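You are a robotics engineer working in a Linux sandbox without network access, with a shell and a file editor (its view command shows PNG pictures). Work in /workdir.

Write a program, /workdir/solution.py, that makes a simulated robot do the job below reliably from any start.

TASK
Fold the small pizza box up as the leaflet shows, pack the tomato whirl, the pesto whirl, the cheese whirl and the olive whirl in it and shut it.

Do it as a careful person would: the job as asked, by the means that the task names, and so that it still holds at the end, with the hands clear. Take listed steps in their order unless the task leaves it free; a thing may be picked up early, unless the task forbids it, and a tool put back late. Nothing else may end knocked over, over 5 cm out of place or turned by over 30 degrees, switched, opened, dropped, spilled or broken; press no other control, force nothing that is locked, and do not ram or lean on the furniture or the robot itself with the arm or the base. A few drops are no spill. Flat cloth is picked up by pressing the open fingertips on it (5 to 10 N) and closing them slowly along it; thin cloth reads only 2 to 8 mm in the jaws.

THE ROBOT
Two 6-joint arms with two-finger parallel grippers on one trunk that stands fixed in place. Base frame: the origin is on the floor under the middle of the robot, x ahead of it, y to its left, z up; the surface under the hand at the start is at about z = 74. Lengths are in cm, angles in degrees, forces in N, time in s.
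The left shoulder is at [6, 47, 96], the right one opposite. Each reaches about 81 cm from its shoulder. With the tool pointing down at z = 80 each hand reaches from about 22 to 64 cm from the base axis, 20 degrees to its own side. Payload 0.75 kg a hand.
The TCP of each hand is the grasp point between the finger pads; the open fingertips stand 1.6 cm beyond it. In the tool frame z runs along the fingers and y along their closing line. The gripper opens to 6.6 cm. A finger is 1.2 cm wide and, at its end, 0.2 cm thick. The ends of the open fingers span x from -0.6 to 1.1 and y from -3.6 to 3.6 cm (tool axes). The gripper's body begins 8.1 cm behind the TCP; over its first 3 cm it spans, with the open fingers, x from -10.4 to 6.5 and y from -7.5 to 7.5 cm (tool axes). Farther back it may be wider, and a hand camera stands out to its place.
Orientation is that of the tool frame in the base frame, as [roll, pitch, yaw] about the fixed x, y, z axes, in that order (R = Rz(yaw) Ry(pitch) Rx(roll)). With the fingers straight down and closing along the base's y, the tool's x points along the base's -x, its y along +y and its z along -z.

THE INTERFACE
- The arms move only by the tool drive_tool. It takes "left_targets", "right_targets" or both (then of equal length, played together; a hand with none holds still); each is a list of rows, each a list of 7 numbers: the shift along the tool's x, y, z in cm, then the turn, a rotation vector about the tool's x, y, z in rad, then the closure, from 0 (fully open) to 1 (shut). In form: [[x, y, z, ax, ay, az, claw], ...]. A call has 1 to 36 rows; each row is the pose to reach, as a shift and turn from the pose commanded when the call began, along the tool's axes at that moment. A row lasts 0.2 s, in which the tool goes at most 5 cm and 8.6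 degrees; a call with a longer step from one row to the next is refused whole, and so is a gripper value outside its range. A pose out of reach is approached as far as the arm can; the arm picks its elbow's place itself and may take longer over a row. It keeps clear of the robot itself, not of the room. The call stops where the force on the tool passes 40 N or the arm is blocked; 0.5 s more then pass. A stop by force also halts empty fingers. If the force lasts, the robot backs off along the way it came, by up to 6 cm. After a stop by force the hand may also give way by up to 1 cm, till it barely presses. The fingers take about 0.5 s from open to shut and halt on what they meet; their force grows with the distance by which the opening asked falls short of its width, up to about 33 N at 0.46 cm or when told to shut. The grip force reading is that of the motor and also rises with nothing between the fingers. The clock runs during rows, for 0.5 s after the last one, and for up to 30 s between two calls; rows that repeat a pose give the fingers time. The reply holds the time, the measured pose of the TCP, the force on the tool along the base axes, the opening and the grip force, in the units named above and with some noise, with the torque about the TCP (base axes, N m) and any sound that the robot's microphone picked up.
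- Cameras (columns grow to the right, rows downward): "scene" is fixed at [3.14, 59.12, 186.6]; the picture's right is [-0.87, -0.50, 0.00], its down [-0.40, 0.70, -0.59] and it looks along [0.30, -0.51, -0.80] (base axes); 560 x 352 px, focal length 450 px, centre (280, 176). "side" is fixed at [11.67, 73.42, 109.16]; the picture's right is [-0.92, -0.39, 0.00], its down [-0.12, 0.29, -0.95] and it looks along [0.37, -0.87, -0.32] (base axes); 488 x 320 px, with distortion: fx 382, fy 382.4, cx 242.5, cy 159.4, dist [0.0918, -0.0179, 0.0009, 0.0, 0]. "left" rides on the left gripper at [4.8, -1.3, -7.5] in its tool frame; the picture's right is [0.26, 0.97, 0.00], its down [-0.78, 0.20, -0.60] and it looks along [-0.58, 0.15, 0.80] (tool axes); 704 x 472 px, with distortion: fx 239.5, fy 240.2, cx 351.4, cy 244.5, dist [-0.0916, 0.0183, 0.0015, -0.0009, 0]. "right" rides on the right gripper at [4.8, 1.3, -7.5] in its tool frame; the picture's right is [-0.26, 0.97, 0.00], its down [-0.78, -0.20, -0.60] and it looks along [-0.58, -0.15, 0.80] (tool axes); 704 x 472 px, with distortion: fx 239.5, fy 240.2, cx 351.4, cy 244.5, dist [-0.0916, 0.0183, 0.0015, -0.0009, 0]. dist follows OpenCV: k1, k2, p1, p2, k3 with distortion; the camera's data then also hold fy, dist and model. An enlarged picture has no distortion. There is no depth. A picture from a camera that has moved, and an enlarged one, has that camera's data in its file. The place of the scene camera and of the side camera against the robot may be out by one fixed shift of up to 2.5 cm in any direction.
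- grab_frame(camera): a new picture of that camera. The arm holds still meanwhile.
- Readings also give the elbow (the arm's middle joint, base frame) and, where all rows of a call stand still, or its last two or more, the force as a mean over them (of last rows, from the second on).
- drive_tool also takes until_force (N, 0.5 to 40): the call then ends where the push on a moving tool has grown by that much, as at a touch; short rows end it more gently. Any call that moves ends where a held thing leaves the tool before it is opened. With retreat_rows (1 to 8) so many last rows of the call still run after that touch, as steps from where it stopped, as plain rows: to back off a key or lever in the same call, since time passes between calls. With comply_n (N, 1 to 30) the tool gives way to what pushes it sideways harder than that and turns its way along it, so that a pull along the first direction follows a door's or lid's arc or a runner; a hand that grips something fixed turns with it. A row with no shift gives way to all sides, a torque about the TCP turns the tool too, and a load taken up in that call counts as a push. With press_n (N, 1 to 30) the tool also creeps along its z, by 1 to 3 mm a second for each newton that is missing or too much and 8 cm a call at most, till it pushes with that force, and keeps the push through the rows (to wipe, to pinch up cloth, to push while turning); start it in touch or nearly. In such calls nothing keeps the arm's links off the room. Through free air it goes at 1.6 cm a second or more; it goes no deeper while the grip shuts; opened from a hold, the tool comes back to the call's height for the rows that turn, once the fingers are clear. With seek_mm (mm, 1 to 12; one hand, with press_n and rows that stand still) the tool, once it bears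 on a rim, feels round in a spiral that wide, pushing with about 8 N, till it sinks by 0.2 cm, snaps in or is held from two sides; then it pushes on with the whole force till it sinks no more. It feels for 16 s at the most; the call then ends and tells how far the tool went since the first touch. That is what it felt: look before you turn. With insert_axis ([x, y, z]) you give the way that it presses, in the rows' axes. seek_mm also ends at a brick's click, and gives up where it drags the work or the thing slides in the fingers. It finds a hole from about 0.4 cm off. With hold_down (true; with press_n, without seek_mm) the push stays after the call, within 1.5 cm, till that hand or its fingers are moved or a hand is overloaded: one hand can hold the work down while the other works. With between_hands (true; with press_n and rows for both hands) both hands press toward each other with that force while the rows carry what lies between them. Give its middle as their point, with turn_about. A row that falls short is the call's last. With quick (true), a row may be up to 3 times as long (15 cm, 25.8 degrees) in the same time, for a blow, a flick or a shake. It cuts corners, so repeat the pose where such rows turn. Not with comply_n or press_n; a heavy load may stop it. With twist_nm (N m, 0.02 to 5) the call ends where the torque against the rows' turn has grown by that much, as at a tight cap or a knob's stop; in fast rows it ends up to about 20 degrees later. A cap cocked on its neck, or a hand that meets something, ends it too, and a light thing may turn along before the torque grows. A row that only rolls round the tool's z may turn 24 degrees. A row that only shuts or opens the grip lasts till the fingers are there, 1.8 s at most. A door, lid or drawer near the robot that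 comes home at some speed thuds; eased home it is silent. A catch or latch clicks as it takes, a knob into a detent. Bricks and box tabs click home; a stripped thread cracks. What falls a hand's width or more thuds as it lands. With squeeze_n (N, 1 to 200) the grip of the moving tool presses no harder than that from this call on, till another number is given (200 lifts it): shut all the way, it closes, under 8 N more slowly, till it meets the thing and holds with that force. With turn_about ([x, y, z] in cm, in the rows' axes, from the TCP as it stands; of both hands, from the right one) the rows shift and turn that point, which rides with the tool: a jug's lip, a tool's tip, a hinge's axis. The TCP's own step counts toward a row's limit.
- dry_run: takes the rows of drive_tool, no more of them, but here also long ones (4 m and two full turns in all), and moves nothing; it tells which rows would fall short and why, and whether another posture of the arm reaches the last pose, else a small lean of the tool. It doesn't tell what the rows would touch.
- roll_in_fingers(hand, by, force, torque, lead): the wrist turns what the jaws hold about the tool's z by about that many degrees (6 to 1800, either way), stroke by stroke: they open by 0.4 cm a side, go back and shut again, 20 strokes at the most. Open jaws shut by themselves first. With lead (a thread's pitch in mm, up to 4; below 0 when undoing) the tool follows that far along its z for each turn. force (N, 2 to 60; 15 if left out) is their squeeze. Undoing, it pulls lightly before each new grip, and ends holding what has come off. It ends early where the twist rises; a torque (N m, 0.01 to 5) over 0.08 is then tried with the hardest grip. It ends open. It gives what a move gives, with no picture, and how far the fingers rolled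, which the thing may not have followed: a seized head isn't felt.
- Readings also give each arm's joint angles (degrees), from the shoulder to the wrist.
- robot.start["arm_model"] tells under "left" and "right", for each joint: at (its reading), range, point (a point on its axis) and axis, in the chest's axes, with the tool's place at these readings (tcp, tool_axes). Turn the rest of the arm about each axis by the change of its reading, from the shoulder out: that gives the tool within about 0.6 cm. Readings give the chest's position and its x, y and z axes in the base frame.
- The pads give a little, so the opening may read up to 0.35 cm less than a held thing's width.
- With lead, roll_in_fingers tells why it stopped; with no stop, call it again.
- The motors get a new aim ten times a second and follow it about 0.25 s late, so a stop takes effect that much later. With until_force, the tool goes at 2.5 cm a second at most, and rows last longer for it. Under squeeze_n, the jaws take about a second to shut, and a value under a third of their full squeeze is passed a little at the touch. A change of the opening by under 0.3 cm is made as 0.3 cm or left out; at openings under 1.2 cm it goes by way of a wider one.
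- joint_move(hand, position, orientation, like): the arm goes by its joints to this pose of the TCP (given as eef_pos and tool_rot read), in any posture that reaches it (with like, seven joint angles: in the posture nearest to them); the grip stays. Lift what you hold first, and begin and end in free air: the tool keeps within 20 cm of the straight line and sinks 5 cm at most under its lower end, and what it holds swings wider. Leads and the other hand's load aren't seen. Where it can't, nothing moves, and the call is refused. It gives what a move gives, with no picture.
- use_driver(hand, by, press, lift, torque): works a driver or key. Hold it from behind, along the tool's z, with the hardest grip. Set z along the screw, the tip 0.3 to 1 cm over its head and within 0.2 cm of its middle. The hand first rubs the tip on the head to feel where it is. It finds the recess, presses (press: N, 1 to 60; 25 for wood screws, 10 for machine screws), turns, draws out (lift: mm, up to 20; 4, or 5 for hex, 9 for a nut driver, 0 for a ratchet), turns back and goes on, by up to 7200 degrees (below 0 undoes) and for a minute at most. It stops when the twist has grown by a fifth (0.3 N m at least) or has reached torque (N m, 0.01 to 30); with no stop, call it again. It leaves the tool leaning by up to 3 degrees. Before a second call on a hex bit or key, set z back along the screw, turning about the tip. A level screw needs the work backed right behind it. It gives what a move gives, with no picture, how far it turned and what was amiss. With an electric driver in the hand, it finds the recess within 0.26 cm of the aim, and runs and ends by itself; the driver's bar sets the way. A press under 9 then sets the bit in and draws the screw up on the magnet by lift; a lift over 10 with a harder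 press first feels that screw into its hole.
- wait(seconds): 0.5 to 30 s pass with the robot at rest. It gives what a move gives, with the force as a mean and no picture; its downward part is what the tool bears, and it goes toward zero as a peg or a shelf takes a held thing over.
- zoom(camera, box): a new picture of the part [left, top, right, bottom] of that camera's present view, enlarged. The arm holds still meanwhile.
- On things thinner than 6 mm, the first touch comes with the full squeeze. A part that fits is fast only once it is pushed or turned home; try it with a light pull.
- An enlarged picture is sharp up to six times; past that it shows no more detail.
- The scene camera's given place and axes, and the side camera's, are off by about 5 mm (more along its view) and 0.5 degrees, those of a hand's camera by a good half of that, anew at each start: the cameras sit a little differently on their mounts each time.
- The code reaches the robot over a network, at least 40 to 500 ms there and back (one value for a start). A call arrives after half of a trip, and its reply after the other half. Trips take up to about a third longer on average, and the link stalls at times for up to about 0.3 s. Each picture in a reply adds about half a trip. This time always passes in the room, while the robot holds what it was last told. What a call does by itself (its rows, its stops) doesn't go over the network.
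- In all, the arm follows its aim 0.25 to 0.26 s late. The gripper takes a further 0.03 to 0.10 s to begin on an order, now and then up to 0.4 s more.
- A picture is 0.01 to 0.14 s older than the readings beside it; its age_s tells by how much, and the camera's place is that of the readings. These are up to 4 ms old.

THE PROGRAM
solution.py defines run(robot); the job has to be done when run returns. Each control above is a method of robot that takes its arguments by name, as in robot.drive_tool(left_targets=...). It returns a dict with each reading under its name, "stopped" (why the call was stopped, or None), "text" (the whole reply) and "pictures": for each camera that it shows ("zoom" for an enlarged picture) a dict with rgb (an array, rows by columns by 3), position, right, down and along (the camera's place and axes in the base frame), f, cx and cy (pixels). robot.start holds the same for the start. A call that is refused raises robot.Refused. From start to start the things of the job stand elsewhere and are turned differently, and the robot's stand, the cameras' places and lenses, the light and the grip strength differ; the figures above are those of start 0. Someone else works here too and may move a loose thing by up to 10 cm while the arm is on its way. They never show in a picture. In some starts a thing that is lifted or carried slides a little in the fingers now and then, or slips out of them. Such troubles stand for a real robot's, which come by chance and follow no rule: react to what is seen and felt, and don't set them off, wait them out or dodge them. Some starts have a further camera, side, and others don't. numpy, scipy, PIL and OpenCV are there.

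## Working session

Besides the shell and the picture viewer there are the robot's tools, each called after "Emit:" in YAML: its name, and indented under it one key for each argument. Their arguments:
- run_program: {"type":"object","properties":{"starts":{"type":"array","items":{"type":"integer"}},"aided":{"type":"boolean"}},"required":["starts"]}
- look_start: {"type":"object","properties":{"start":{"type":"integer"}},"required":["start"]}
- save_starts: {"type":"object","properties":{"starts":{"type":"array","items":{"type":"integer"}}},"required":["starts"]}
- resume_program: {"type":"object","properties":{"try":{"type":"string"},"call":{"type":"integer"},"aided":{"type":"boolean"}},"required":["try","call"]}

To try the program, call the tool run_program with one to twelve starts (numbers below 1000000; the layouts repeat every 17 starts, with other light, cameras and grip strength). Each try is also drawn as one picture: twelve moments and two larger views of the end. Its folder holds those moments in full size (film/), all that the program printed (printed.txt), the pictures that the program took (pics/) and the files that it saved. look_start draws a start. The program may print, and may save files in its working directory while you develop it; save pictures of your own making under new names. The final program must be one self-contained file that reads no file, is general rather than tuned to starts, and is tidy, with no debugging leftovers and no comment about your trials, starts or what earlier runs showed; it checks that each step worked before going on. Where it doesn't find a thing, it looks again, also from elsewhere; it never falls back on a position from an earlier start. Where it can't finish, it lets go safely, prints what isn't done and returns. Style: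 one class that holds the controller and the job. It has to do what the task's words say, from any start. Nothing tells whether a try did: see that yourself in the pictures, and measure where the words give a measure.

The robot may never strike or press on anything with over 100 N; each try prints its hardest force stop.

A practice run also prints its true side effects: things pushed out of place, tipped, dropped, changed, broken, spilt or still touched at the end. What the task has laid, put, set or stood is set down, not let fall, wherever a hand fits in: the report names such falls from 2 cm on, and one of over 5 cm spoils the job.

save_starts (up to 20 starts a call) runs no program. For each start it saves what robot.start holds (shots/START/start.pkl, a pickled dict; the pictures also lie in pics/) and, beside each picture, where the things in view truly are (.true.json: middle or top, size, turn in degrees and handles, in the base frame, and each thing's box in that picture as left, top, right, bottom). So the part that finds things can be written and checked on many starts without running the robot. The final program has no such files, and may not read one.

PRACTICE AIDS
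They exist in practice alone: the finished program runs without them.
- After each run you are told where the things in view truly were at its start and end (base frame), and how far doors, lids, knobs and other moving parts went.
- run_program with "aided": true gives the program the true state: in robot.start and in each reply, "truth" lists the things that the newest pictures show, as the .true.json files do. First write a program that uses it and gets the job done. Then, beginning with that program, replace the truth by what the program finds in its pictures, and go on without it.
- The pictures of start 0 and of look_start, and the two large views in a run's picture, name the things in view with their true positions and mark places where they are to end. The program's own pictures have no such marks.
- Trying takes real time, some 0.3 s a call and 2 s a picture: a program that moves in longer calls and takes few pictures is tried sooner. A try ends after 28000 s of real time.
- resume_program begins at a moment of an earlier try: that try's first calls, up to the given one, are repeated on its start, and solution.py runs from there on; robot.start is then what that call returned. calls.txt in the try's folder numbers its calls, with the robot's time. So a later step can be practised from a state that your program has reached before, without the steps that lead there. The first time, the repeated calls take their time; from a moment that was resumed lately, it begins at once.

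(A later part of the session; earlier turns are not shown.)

View /workdir/runs/096_start110/film.png

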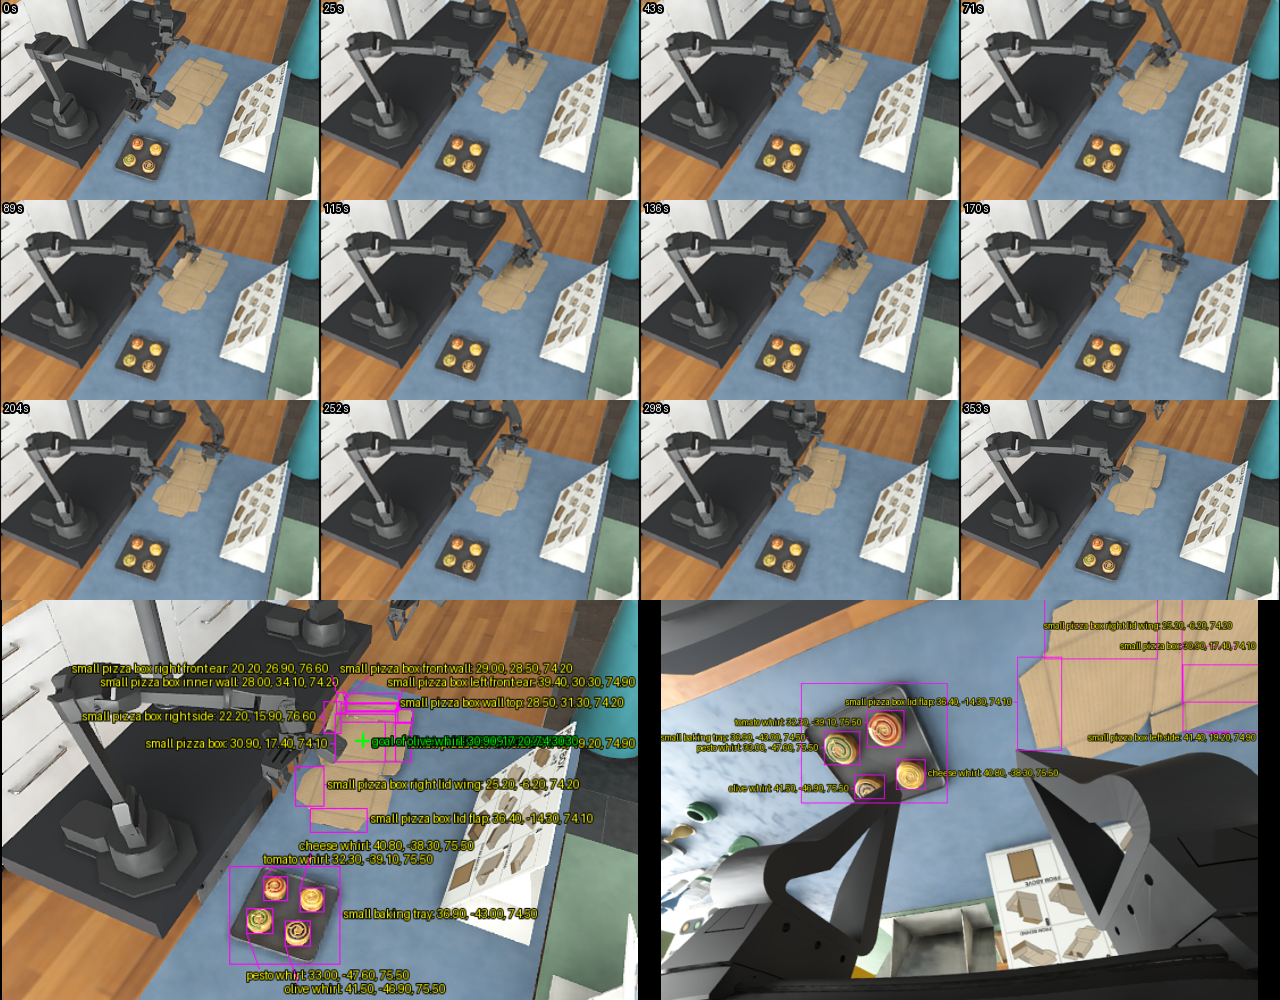

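```bash
cd /workdir && ls runs/096_start100/pics | grep png | tr '\n' ' '; echo; ls runs/096_start111/pics | grep png | tail -42 | tr '\n' ' '; cat p3_see.py p2_box.py
```

```text
000_left.png 000_right.png 000_scene.png 000_side.png 001_left.png 003_right.png 006_right.png 008_left.png 012_left.png 029_left.png 032_left.png 045_left.png 058_left.png 072_left.png 085_left.png 094_left.png 096_left.png 109_left.png 112_left.png 126_left.png 140_left.png 153_left.png 155_left.png 166_left.png 180_left.png 182_left.png 190_left.png 193_left.png 195_right.png 199_left.png 209_left.png 211_left.png 221_left.png 225_left.png 234_left.png 236_left.png 239_right.png 247_left.png 255_left.png 259_left.png 267_left.png 269_right.png 275_left.png 284_left.png 286_left.png 294_left.png 298_left.png 300_right.png 308_left.png 331_left.png 338_left.png 341_left.png 348_left.png 350_left.png 353_left.png 359_left.png 361_left.png 363_left.png 372_left.png 375_right.png 389_right.png 391_right.png 404_right.png 406_right.png 418_right.png 420_right.png 435_left.png 443_left.png 446_right.png 456_right.png 467_right.png 480_right.png 491_right.png 502_right.png 513_right.png 525_right.png 528_left.png 537_left.png 540_right.png 553_right.png 555_right.png 570_right.png 582_right.png 592_right.png 602_right.png 605_left.png 614_left.png 617_right.png 630_right.png 640_right.png 643_right.png 646_left.png 654_left.png 656_left.png 660_right.png 668_right.png 670_right.png 679_right.png 681_right.png 691_left.png 693_right.png 695_left.png 701_right.png 710_right.png 712_right.png 721_right.png 723_right.png 736_left.png 738_right.png 740_left.png 744_right.png 752_right.png 754_right.png 763_right.png 765_right.png 778_left.png 780_right.png 782_left.png 788_right.png 797_right.png 799_right.png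 809_right.png 811_right.png 
570_right.png 580_right.png 582_right.png 585_left.png 594_left.png 596_left.png 601_right.png 609_right.png 618_left.png 622_left.png 629_left.png 633_right.png 636_right.png 638_right.png 649_right.png 652_right.png 654_right.png 656_right.png 667_right.png 674_right.png 676_right.png 680_right.png 682_right.png 684_right.png 695_right.png 702_right.png 704_right.png 708_right.png 710_right.png 712_right.png 722_right.png 730_right.png 732_right.png 736_right.png 738_right.png 740_right.png 750_right.png 756_right.png 758_right.png 761_left.png 785_left.png 807_left.png     # ------------------------------------------------------------------ seeing

    def take(self, hand):
        """A new picture of a hand's camera. The clearest view of the open fingers tells how the camera sits."""
        arm, picture = self.arms[hand], self.robot.grab_frame(camera=hand)["pictures"][hand]
        if arm.trust < 0.85 and self.opening(hand) > OPEN - 0.2:
            arm.trust, arm.mount = max((arm.trust, arm.mount), self.find_mount(self.prepare(hand, picture)),
                                       key=lambda fit: fit[0])
        return self.prepare(hand, picture)

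    def prepare(self, hand, picture):
        """A picture's colours and its camera's place on the tool."""
        joints = self.joints(hand)
        tip, frame = self.forward(hand, joints)[:2]
        axes = Rotation.from_matrix(np.array([picture[key] for key in ("right", "down", "along")]).T).as_matrix()
        logs = np.log(cv2.GaussianBlur(picture["rgb"].astype(np.float32), (0, 0), 0.7) + 6)
        view = SimpleNamespace(
            hand=hand, joints=joints, rgb=picture["rgb"], gap=self.opening(hand), size=np.array(logs.shape[1::-1]),
            seat=(np.array(picture["position"]) - tip) @ frame + TIP, sight=frame.T @ axes,
            focal=np.array([picture["f"], picture.get("fy") or picture["f"]]),
            centre=np.array([picture["cx"], picture["cy"]], float),
            lens=np.zeros(5) if picture.get("dist") is None else np.array(picture["dist"], float),
            light=logs.mean(2), warm=logs[..., 0] - logs[..., 2])
        arm = self.arms[hand]
        if arm.cast is None:
            arm.cast = np.clip(np.median(view.warm[-60:, np.r_[:90, -90:0]]), -0.15, 0.15)
        view.warm -= arm.cast
        view.card = np.clip((view.warm - np.interp(view.light, np.log([190, 230]), [0.12, 0.03])) / 0.1, 0, 1)
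        view.fingers = self.own_fingers(view)
        view.free = 1 - cv2.dilate(self.dark_parts(view) | view.fingers, np.ones((7, 7)))
        view.layers = np.dstack([view.light, view.warm, view.card, view.free]).astype(np.float32)
        return view

    @staticmethod
    def dark_parts(view):
        """Broad, dark and colourless patches: the arms and the tray."""
        dark = ((np.abs(cv2.blur(view.warm, (3, 3))) < 0.17) & (view.light < np.log(95))).astype(np.uint8)
        dark = cv2.morphologyEx(dark, cv2.MORPH_OPEN, np.ones((3, 3)))
        dark = cv2.morphologyEx(dark, cv2.MORPH_CLOSE, np.ones((5, 5)))
        count, patches = cv2.connectedComponents(dark)
        broad = np.zeros(count, np.uint8)
        broad[np.unique(patches[cv2.morphologyEx(dark, cv2.MORPH_OPEN, np.ones((15, 15))) > 0])] = 1
        return broad[patches]

    def own_fingers(self, view):
        mask = np.zeros(view.light.shape, np.uint8)
        camera = self.on_tool(view, self.arms[view.hand].mount)
        for sign in (1, -1):
            outer, first, second, inner = self.project(view, camera, (FINGER + [0, view.gap / 2, 0]) * [1, sign, 1])
            wedge = [first + 700 * self.unit(outer - first), first, second, second + 700 * self.unit(inner - second)]
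            cv2.fillConvexPoly(mask, np.round(wedge).astype(np.int32), 1)
        held = self.arms[view.hand].held
        if held is not None:
            cv2.fillConvexPoly(mask, cv2.convexHull(np.round(self.project(view, camera, held)).astype(np.int32)), 1)
        return mask

    def on_tool(self, view, mount):
        return view.seat + mount[:3], self.rot(mount[3:]) @ view.sight

    def camera(self, view, state):
        """Where the camera truly was, its axes, and the points and axes of the joints that carried it."""
        tip, frame, points, axes = self.forward(view.hand, view.joints + state[OFFSETS[view.hand]])
        seat, sight = self.on_tool(view, self.arms[view.hand].mount)
        return tip + frame @ (seat - TIP), frame @ sight, points, axes

    @staticmethod
    def project(view, camera, points):
        local = (points - camera[0]) @ camera[1]
        depth = np.maximum(local[..., 2], 0.05)
        x, y = local[..., 0] / depth, local[..., 1] / depth
        k1, k2, p1, p2, k3 = view.lens
        r = np.minimum(x * x + y * y, 6)
        bent = [x * k + 2 * p1 * x * y + p2 * (r + 2 * x * x), y * k + p1 * (r + 2 * y * y) + 2 * p2 * x * y]
        return np.stack(bent, -1) * view.focal + view.centre

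    @staticmethod
    def sample(layer, pixels):
        pixels = np.clip(pixels, -9, 9999).astype(np.float32)
        return cv2.remap(layer, pixels[..., 0], pixels[..., 1], cv2.INTER_LINEAR)

    def find_mount(self, view):
        """How the camera sits on the hand, from the outlines of the two open fingers."""
        points, tangents = [], []
        for sign in (1, -1):
            corners = (FINGER + [0, view.gap / 2, 0]) * [1, sign, 1]
            for start, end, count in zip(corners, corners[1:], (10, 4, 10)):
                points += [start + (k + 1) / (count + 1) * (end - start) for k in range(count)]
                tangents += [sign * (end - start)] * count
        points, tangents = np.array(points), np.array(tangents)
        grey, doubt, best = np.exp(view.light), np.array([0.35, 0.35, 0.45, 0.3, 0.3, 0.3]), (-1, None)
        for attempt in range(8):
            mount = self.random.normal(0, doubt) * (attempt > 0)
            for reach in (20, 14, 8, 5, 3, 2):
                pixels = self.project(view, self.on_tool(view, mount), points)
                along = self.unit(self.project(view, self.on_tool(view, mount), points + 0.01 * tangents) - pixels)
                normal, steps = along[:, ::-1] * [-1, 1], np.arange(-reach, reach + 0.1, 0.25)
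                profile = self.sample(grey, pixels[:, None] + steps[:, None] * normal[:, None])
                rise = (profile[:, 4:] - profile[:, :-4]) / (profile[:, :-4] + 20)
                miss, strength = steps[2:-2][rise.argmax(1)], np.clip(rise.max(1) / 0.15, 0, 1)
                slope = np.array([((self.project(view, self.on_tool(view, mount + 0.01 * unit), points) - pixels)
                                   * normal).sum(1) * 100 for unit in np.eye(6)]).T
                step = np.zeros(6)
                for _ in range(4):
                    weight = strength / (1 + ((slope @ step - miss) / (0.3 * reach)) ** 2)
                    step = np.linalg.solve(slope.T @ (slope * weight[:, None]) + np.diag(doubt ** -2),
                                           slope.T @ (weight * miss) - mount / doubt ** 2)
                mount = mount + step
            best = max(best, (weight.mean(), mount), key=lambda fit: fit[0])
        return best

    def edges(self, view, state, panels, reach):
        """Where these panels' edges should show, and how much like an edge the picture is across each."""
        rim, camera = self.rim, self.camera(view, state)
        turns, shifts = self.panel_frames(state)
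        eye = np.einsum("pij,pi->pj", turns, camera[0] - shifts)
        face = CARD * (eye[:, 2] > CARD / 2)
        fold = np.where(rim.fold >= 0, state[FOLDS][rim.fold], 0)
        i = np.flatnonzero(panels[rim.panel] & ((rim.fold < 0) | (fold > 25)))
        own = rim.panel[i]
        inset = face[own] / 2 * np.tan(np.radians(np.clip(fold[i], 0, 130)) / 2)
        flat = rim.point[i] + face[own, None] * UP - inset[:, None] * rim.out[i]
        points = np.einsum("nij,nj->ni", turns[own], flat) + shifts[own]
        pixels = self.project(view, camera, points)
        local = (points[None] - shifts[:, None]) @ turns - eye[:, None]
        part = (face - eye[:, 2])[:, None] / (local[..., 2] + 1e-9)
        hidden = self.panel_at(eye[:, None] + part[..., None] * local) == np.arange(len(turns))[:, None]
        hidden &= (part > 0) & ((1 - part) * np.linalg.norm(points - camera[0], axis=1) > 0.25)
        shown = ~hidden.any(0) & ((pixels > 4) & (pixels < view.size - 5)).all(1)
        if shown.sum() < 2:
            return None
        i, own, points, pixels = i[shown], own[shown], points[shown], pixels[shown]
        moves = np.stack([self.project(view, camera, points + 0.01 * unit) - pixels for unit in np.eye(3)], 2) * 100
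        along = np.einsum("nij,njk,nk->ni", moves, turns[own], rim.along[i]) * rim.length[i, None]
        normal = self.unit(along)[:, ::-1] * [1, -1]
        slope = np.einsum("ni,nij->nj", normal, moves)
        outward = np.sign(np.einsum("nj,njk,nk->n", slope, turns[own], rim.out[i]))[:, None]
        normal, slope, steps = normal * outward, slope * outward, np.arange(-reach - 3, reach + 4)
        line = pixels[:, None] + steps[:, None] * normal[:, None]
        profile = sum(self.sample(view.layers, line + k * along[:, None]) for k in (-0.3, 0, 0.3)) / 3
        change = np.linalg.norm(profile[:, 2:, :2] - profile[:, :-2, :2], axis=2) / 0.1
        middle = change[:, 2:-2]
        peak = np.clip(middle / (np.maximum(change[:, 1:-3], change[:, 3:-1]) + 1e-6), 0, 1) ** 4
        free = np.minimum(profile[:, :-6, 3], profile[:, 6:, 3]) > 0.99
        like = middle ** 2 / (1 + middle ** 2) * peak * (0.1 + 0.9 * profile[:, :-6, 2]) * free
        facing = (eye[own, 2] - CARD / 2) / np.linalg.norm(points - camera[0], axis=1)
        weight = np.minimum(np.linalg.norm(along, axis=1) / 10, 1) * np.minimum((facing / 0.12) ** 2, 1)
        return SimpleNamespace(own=own, points=points, pixels=pixels, slope=slope, like=like, steps=steps[3:-3],
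                               weight=weight, free=free[:, reach],
                               crease=rim.fold[i] >= 0, camera=camera, turns=turns, shifts=shifts)

    def agreement(self, view, state, panels, blur=1.5):
        """The evidence for these panels being there, and how much of their edges is in view."""
        edges = self.edges(view, state, panels, int(2 * blur) + 1)
        if edges is None:
            return 0.0, 0.0
        found = (edges.like * np.exp(-0.5 * (edges.steps / blur) ** 2)).max(1)
        weight = edges.weight * edges.free * np.where(edges.crease, 0.3, 1)
        return (weight * (found - 0.3)).sum(), weight.sum()

    def refine(self, view, state, panels, blurs):
        """Pull the model's edges onto the picture's, against what was known before."""
        prior = information = np.linalg.inv(self.spread)
        for blur in blurs:
            edges = self.edges(view, state, panels, int(2.5 * blur) + 1)
            if edges is None:
                break
            odds = edges.like * np.exp(-0.5 * (edges.steps / blur) ** 2)
            total = odds.sum(1) + 1e-9
            miss = odds @ edges.steps / total
            scatter = odds @ edges.steps ** 2 / total - miss ** 2
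            weight = 0.3 * edges.weight * total / (total + 0.3) / (scatter + 0.15 * blur ** 2 + 1)

            def swing(pivots, axes):
                arms = np.cross(edges.points[:, None] - pivots, edges.slope[:, None])
                return np.radians((arms * axes).sum(2))

            creases = np.einsum("pij,pj->pi", edges.turns, self.crease) + edges.shifts
            hinges = np.einsum("pij,pj->pi", edges.turns, self.hinge)
            slope = np.zeros((len(miss), len(state)))
            slope[:, OFFSETS[view.hand]] = -swing(*edges.camera[2:])
            slope[:, PLACE] = edges.slope
            slope[:, TURN] = swing(state[PLACE], np.eye(3))
            slope[:, FOLDS] = swing(creases, hinges) * self.carried[edges.own]
            step = np.zeros(len(state))
            for _ in range(3):
                robust = weight / (1 + ((slope @ step - miss) / (blur + 0.5)) ** 2)
                information = slope.T @ (slope * robust[:, None]) + prior
                step = np.linalg.solve(information, slope.T @ (robust * miss) + prior @ (self.state - state))
            state = state + step
        return state, information

    def surprise(self, state):
        change = state - self.state
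        return change @ np.linalg.solve(self.spread, change)

    def fit(self, view, starts=()):
        """The state that best explains a picture, how sure it is, and the evidence for it."""
        doubts = np.sqrt(np.diag(self.spread)[FOLDS])
        loose = doubts > 6
        firm = ~self.carried[:, loose].any(1)
        everything = np.ones(len(loose), bool)
        if not len(starts):
            root = np.linalg.cholesky(self.spread)
            starts = [self.state + root @ self.random.normal(0, 1.2, len(root)) * (k > 0) for k in range(8)]
        fits = []
        for k, start in enumerate(starts):
            start = np.r_[start[:FOLDS.start], self.state[FOLDS]]
            state = self.refine(view, start, firm, (16, 12, 9, 6, 4, 3, 2))[0]
            evidence, amount = self.agreement(view, state, firm)
            fits.append((evidence - 0.3 * self.surprise(state), state))
            if k >= 1 and max(fit[0] for fit in fits) > max(0.45 * amount, 25):
                break
        state = max(fits, key=lambda fit: fit[0])[1]
        for _ in range(2 if loose.sum() > 1 else 1):
            for i in np.flatnonzero(loose):
                later = loose & self.carried[:, i] & (np.arange(len(loose)) != i)
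                panels = self.carried[:, i] & ~self.carried[:, later].any(1)
                mean = self.state[FOLDS][i]
                angles = np.arange(0, min(mean + 4 * doubts[i], 110), 2.5)
                scores = []
                for angle in angles:
                    state[FOLDS.start + i] = angle
                    odd = np.log1p(((angle - mean) / doubts[i]) ** 2)
                    scores.append(self.agreement(view, state, panels, 2.5)[0] - 0.5 * odd)
                state[FOLDS.start + i] = angles[np.argmax(scores)]
        state, information = self.refine(view, state, everything, (3, 2.5, 2, 1.5, 1.2))
        evidence, amount = self.agreement(view, state, everything)
        return SimpleNamespace(state=state, spread=np.linalg.inv(information), evidence=evidence, amount=amount)

    def candidates(self, view, reach, swing):
        """Likely places of the box around the expected one, by the card's colour in and around its outline."""
        upright = np.r_[self.state[:12], 0, 0, self.state[PLACE][2], 0, 0, 0, self.state[FOLDS]]
        turns, shifts = self.panel_frames(upright)
        rim, pick = self.rim, np.flatnonzero(self.rim.fold < 0)[::3]
        points, signs = [], []
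        for offset in (-1.2, 1.2):
            flat, own = rim.point[pick] + offset * rim.out[pick], rim.panel[pick]
            placed = np.einsum("nij,nj->ni", turns[own], flat) + shifts[own]
            keep = (self.panel_at(flat) < 0) & (placed[:, 2] < shifts[0][2] + 1) if offset > 0 else own >= 0
            points.append(placed[keep])
            signs.append(np.full(keep.sum(), -np.sign(offset) / max(keep.sum(), 1)))
        points, signs = np.vstack(points), np.concatenate(signs)
        card = view.card * np.clip((0.95 - view.warm) / 0.15, 0, 1)
        layer = cv2.GaussianBlur(((2 * card - 1) * view.free).astype(np.float32), (0, 0), 3)
        grid = np.arange(-reach, reach + 0.1, 1.5)
        places = np.stack(np.meshgrid(grid, grid, [0.0]), -1).reshape(-1, 3) + [*self.state[PLACE][:2], 0]
        camera, found = self.camera(view, self.state), []
        for yaw in self.yaw + np.arange(-swing, swing + 0.1, 6):
            pixels = self.project(view, camera, points @ self.rot(UP, yaw).T + places[:, None])
            scores = self.sample(layer, pixels) @ signs
            found.append((scores.max(), *places[scores.argmax(), :2], yaw))
        starts = []
        for _, x, y, yaw in sorted(found, reverse=True)[:8]:
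            starts.append(self.state.copy())
            starts[-1][[PLACE.start, PLACE.start + 1, TURN.stop - 1]] = x, y, yaw
        return starts

    def locate(self, view, shapes=(), reach=12, swing=36):
        """Update the estimate from a picture, trying each of these shapes. False if the box isn't found."""
        self.spread[OFFSETS[view.hand], OFFSETS[view.hand]] += np.diag([0.1, 0.1, 0.15, 0.3, 0.3, 0.2]) ** 2
        self.disturb(0.05, 0.2, 0.1)
        known, fits = (self.state, self.spread), []
        for moved in (False, True):
            for shape in shapes or [{}]:
                self.state, self.spread = known[0].copy(), known[1].copy()
                for name, angle in shape.items():
                    self.expect(name, angle, min(2 + angle / 2, 5.9))
                if moved:
                    self.disturb(0.7 * reach, 0.6 * swing)
                fits.append((moved, self.fit(view, self.candidates(view, reach, swing) if moved else ())))
            best = max(fits, key=lambda fit: fit[1].evidence - 6 * fit[0])[1]
            if best.evidence >= max(0.35 * best.amount, 15):
                break
        found = best.evidence >= max(0.15 * best.amount, 8)
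        self.state, self.spread = (best.state, best.spread) if found else known
        self.state[FOLDS] = np.maximum(self.state[FOLDS], -0.5)
        return found

    def look(self, hand, shapes=()):
        if not self.locate(self.take(hand), shapes):
            raise Stuck("the box isn't where it was expected")

    def overlook(self, hand, x, y):
        """A picture from high above a point, with the camera looking nearly straight down."""
        self.travel(hand, self.goal(np.array([x, y, self.state[PLACE][2] + 25]), self.pointing(0, 25, 180), OPEN), 3)
        return self.take(hand)

    def find_box(self, swing, shapes=()):
        """Look for the box from one place after another, and give the picture that shows it."""
        for x, y in ((36, 14), (44, 24), (32, 28), (44, 6)):
            view = self.overlook("left", x, y)
            if self.locate(view, shapes, 27, swing):
                return view
        raise Stuck("the box isn't to be seen")

    def find_table(self, views):
        """The edges of the table around the blank, as outward normals and distances from the origin."""
        points = []
        for view in views:
            plane, logs, shown = self.from_above(view, self.state[PLACE], 40, self.state[PLACE][2], 0.5)
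            top = (logs[..., 0] - logs[..., 2] - self.arms[view.hand].cast < -0.15) & shown
            top = cv2.morphologyEx(top.astype(np.uint8), cv2.MORPH_OPEN, np.ones((5, 5)))
            blank = cv2.dilate((self.panel_at(self.in_box(plane)) >= 0).astype(np.uint8), np.ones((7, 7)))
            patches = cv2.connectedComponents(top | blank)[1]
            points.append(plane[(patches == patches[80, 80]) & (top > 0)])
        self.table = ConvexHull(np.vstack(points + [self.outline()])[:, :2]).equations

    def find_things(self):
        """Find the blank, the table and the tray."""
        first = self.take("left")
        self.locate(first, reach=27, swing=177)
        self.find_whirls()
        self.find_table([first, self.find_box(177)])
        self.limit = max(self.limit, self.outline()[:, 0].max() + 1)

    def from_above(self, view, middle, reach, height, pitch):
        """A picture laid on a level plane: the plane's points, their log colours, and which ones are in view."""
        grid = np.arange(-reach, reach + 0.01, pitch)
        plane = np.stack(np.broadcast_arrays(middle[0] + grid[:, None], middle[1] + grid, height), -1)
        pixels = self.project(view, self.camera(view, self.state), plane)
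        logs = np.log(self.sample(cv2.GaussianBlur(view.rgb.astype(np.float32), (0, 0), 0.7), pixels) + 6)
        return plane, logs, self.sample(1.0 - view.fingers, pixels) > 0.99

    def whirls(self, view, middle, reach):
        """The whirls around a point, best first: round, golden things with a rim and a spiral."""
        plane, logs, shown = self.from_above(view, middle, reach + 4, self.state[PLACE][2] + TRAY + WHIRL_HEIGHT, 0.15)
        shown = cv2.erode(shown.astype(np.float32), np.ones((5, 5)))
        x, y = np.mgrid[-28:29, -28:29] * 0.15
        radius, bearing = np.hypot(x, y), np.arctan2(y, x)

        def mean(layer, low, high, wave=1):
            ring = (radius >= low) & (radius < high)
            return (cv2.filter2D(layer * shown, -1, ring * wave / ring.sum())
                    / np.maximum(cv2.filter2D(shown, -1, ring / ring.sum()), 0.7))

        down, across = np.gradient(cv2.GaussianBlur(logs, (0, 0), 0.7), axis=(0, 1))
        energy = (down ** 2 + across ** 2).sum(2) + 0.04 ** 2
        straight, slanted = (down ** 2 - across ** 2).sum(2) / energy, 2 * (down * across).sum(2) / energy
        spiral, rim = (mean(straight, low, high, np.cos(2 * bearing)) + mean(slanted, low, high, np.sin(2 * bearing))
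                       for low, high in ((0.6, 2.2), (2.3, 2.9)))
        golden = np.clip(logs[..., :2].mean(2) - logs[..., 2] - 0.7 * self.arms[view.hand].cast, 0, 1)
        inner = mean(golden, 0, 2.5)
        score = (0.4 * spiral + 0.6 * rim + 0.5 * (inner - mean(golden, 3.4, 4.2))) * np.clip(inner / 0.4, 0, 1)
        found = []
        peaks = (score == cv2.dilate(score, np.ones((41, 41)))) & (score > 0.55)
        for i, j in np.argwhere(peaks[26:-26, 26:-26]) + 26:
            colours = logs[i - 11:i + 12, j - 11:j + 12].mean((0, 1))
            weight = np.maximum(score[i - 2:i + 3, j - 2:j + 3] - 0.9 * score[i, j], 0)[..., None]
            found.append(SimpleNamespace(top=(plane[i - 2:i + 3, j - 2:j + 3] * weight).sum((0, 1)) / weight.sum(), score=score[i, j],
                                         red=colours[0] - colours[1], light=colours[:2].mean(), raised=False))
        return sorted(found, key=lambda whirl: -whirl.score)

    def find_raised(self, whirls, view, aside):
        """Tell by a second picture from aside which whirls lie on something, and correct their tops."""
        tip, frame = self.pose("right")
        self.travel("right", self.goal(tip + aside, frame))
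        other = self.take("right")
        for whirl in whirls:
            for twin in self.whirls(other, whirl.top, 3)[:1]:
                rays = [self.camera(seen, self.state)[0] - top for seen, top in ((view, whirl.top), (other, twin.top))]
                ray, apart = rays[0] / rays[0][2], rays[0] / rays[0][2] - rays[1] / rays[1][2]
                rise = (twin.top - whirl.top) @ apart / (apart @ apart)
                if rise > 0.7:
                    whirl.top, whirl.raised = whirl.top + min(rise + 0.3, WHIRL_HEIGHT) * ray, True
        self.travel("right", self.goal(tip, frame))

    # ------------------------------------------------------------------ the box

    def build_blank(self):
        """The panels, a map of which one covers each spot of the flat blank, and points along their edges."""
        panels = [(name, parent, crease, out, np.array(half + [(-x, y) for x, y in half[::-1]], float))
                  for name, parent, crease, out, half in SPINE]
        for side, sign in SIDES.items():
            flip = np.array([sign, 1.0])
            panels += [(f"{side} {name}", f"{side} side" if parent == "side" else parent, flip * crease, flip * out,
                        flip * outline) for name, parent, crease, out, outline in PAIRS]
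        self.index = {panel[0]: i for i, panel in enumerate(panels)}
        self.parent = [self.index.get(panel[1], -1) for panel in panels]
        self.crease = np.array([[*panel[2], CARD / 2] for panel in panels])
        self.outward = np.array([[*panel[3], 0.0] for panel in panels])
        self.hinge = np.cross(self.outward, UP)
        self.carried = np.zeros((len(panels), len(panels)), bool)
        self.sheet = np.full((1200, 600), -1, np.int16)
        for i, panel in enumerate(panels):
            cv2.fillPoly(self.sheet, [np.round((panel[4] + [15, 22]) * 320).astype(np.int32)], i, shift=4)
            if i:
                self.carried[i] = self.carried[self.parent[i]]
                self.carried[i, i] = True
        loops = [(i, panel[4], 1) for i, panel in enumerate(panels)]
        loops += [(0, np.array(SLOT) * [sign, 1], -1) for sign in SIDES.values()]
        rows = []
        for i, corners, solid in loops:
            following = np.roll(corners, -1, 0)
            way = solid * np.sign(np.sum(corners[:, 0] * following[:, 1] - corners[:, 1] * following[:, 0]))
            for start, end in zip(corners, following):
                length, along = np.linalg.norm(end - start), self.unit(end - start)
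                out, count = way * np.array([along[1], -along[0]]), round(length / 0.7)
                for k in range(count):
                    point = start + (k + 0.5) / count * (end - start)
                    other = self.panel_at(point + 0.08 * out)
                    fold = -1 if other < 0 else other if self.parent[other] == i else i if self.parent[i] == other else -1
                    rows.append([i, fold, *point, 0, *along, 0, *out, 0, length / count])
        rows = np.array(rows)
        self.rim = SimpleNamespace(panel=rows[:, 0].astype(int), fold=rows[:, 1].astype(int), point=rows[:, 2:5],
                                   along=rows[:, 5:8], out=rows[:, 8:11], length=rows[:, 11])

    def panel_at(self, flat):
        cell = np.clip(np.round((flat[..., :2] + [15, 22]) * 20), 0, [599, 1199]).astype(int)
        return self.sheet[cell[..., 1], cell[..., 0]]

    def panel_frames(self, state):
        """The turn and shift that take each panel from the flat blank to its place in the room."""
        roll, pitch, yaw = state[TURN]
        turns, shifts = [self.rot([roll, pitch, 0]) @ self.rot(UP, yaw)], [state[PLACE]]
        for i, angle in list(enumerate(state[FOLDS]))[1:]:
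            parent = self.parent[i]
            turns.append(turns[parent] @ self.rot(self.hinge[i], angle))
            shifts.append(shifts[parent] + (turns[parent] - turns[i]) @ self.crease[i])
        return np.array(turns), np.array(shifts)

    def outline(self):
        """Points along the edges of all panels, in the room."""
        turns, shifts = self.panel_frames(self.state)
        return np.einsum("nij,nj->ni", turns[self.rim.panel], self.rim.point) + shifts[self.rim.panel]

    @property
    def yaw(self):
        return self.state[TURN][2]

    def way(self, x, y, z=0.0):
        """A direction of the box frame in the room."""
        return self.rot(UP, self.yaw) @ [x, y, z]

    def spot(self, x, y, z=0.0):
        """A point of the box frame in the room."""
        return self.state[PLACE] + self.way(x, y, z)

    def in_box(self, point):
        """A point of the room in the box frame."""
        return (point - self.state[PLACE]) @ self.rot(UP, self.yaw)

    def placed(self, name, flat, angles=()):
        """Where a point of a panel is, and how the panel is turned, were these creases at these angles."""
        state = self.state.copy()
        for crease, angle in dict(angles).items():
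            state[FOLDS.start + self.index[crease]] = angle
        turns, shifts = self.panel_frames(state)
        turn = turns[self.index[name]]
        return turn @ [*flat, CARD / 2] + shifts[self.index[name]], turn

    def angle(self, *names):
        return sum(self.state[FOLDS][self.index[name]] for name in names)

    def expect(self, name, angle, doubt):
        """Forget what was seen of a crease."""
        i = FOLDS.start + self.index[name]
        self.state[i] = angle
        self.spread[i], self.spread[:, i] = 0, 0
        self.spread[i, i] = doubt ** 2

    def disturb(self, shift=1.0, turn=4.0, folds=0.7):
        """Allow for the box having been touched."""
        folds = folds * np.where(self.state[FOLDS][1:] > 5, 1, 0.2)
        self.spread += np.diag(np.r_[np.zeros(12), shift, shift, 0, 0, 0, turn, 0, folds] ** 2)
```

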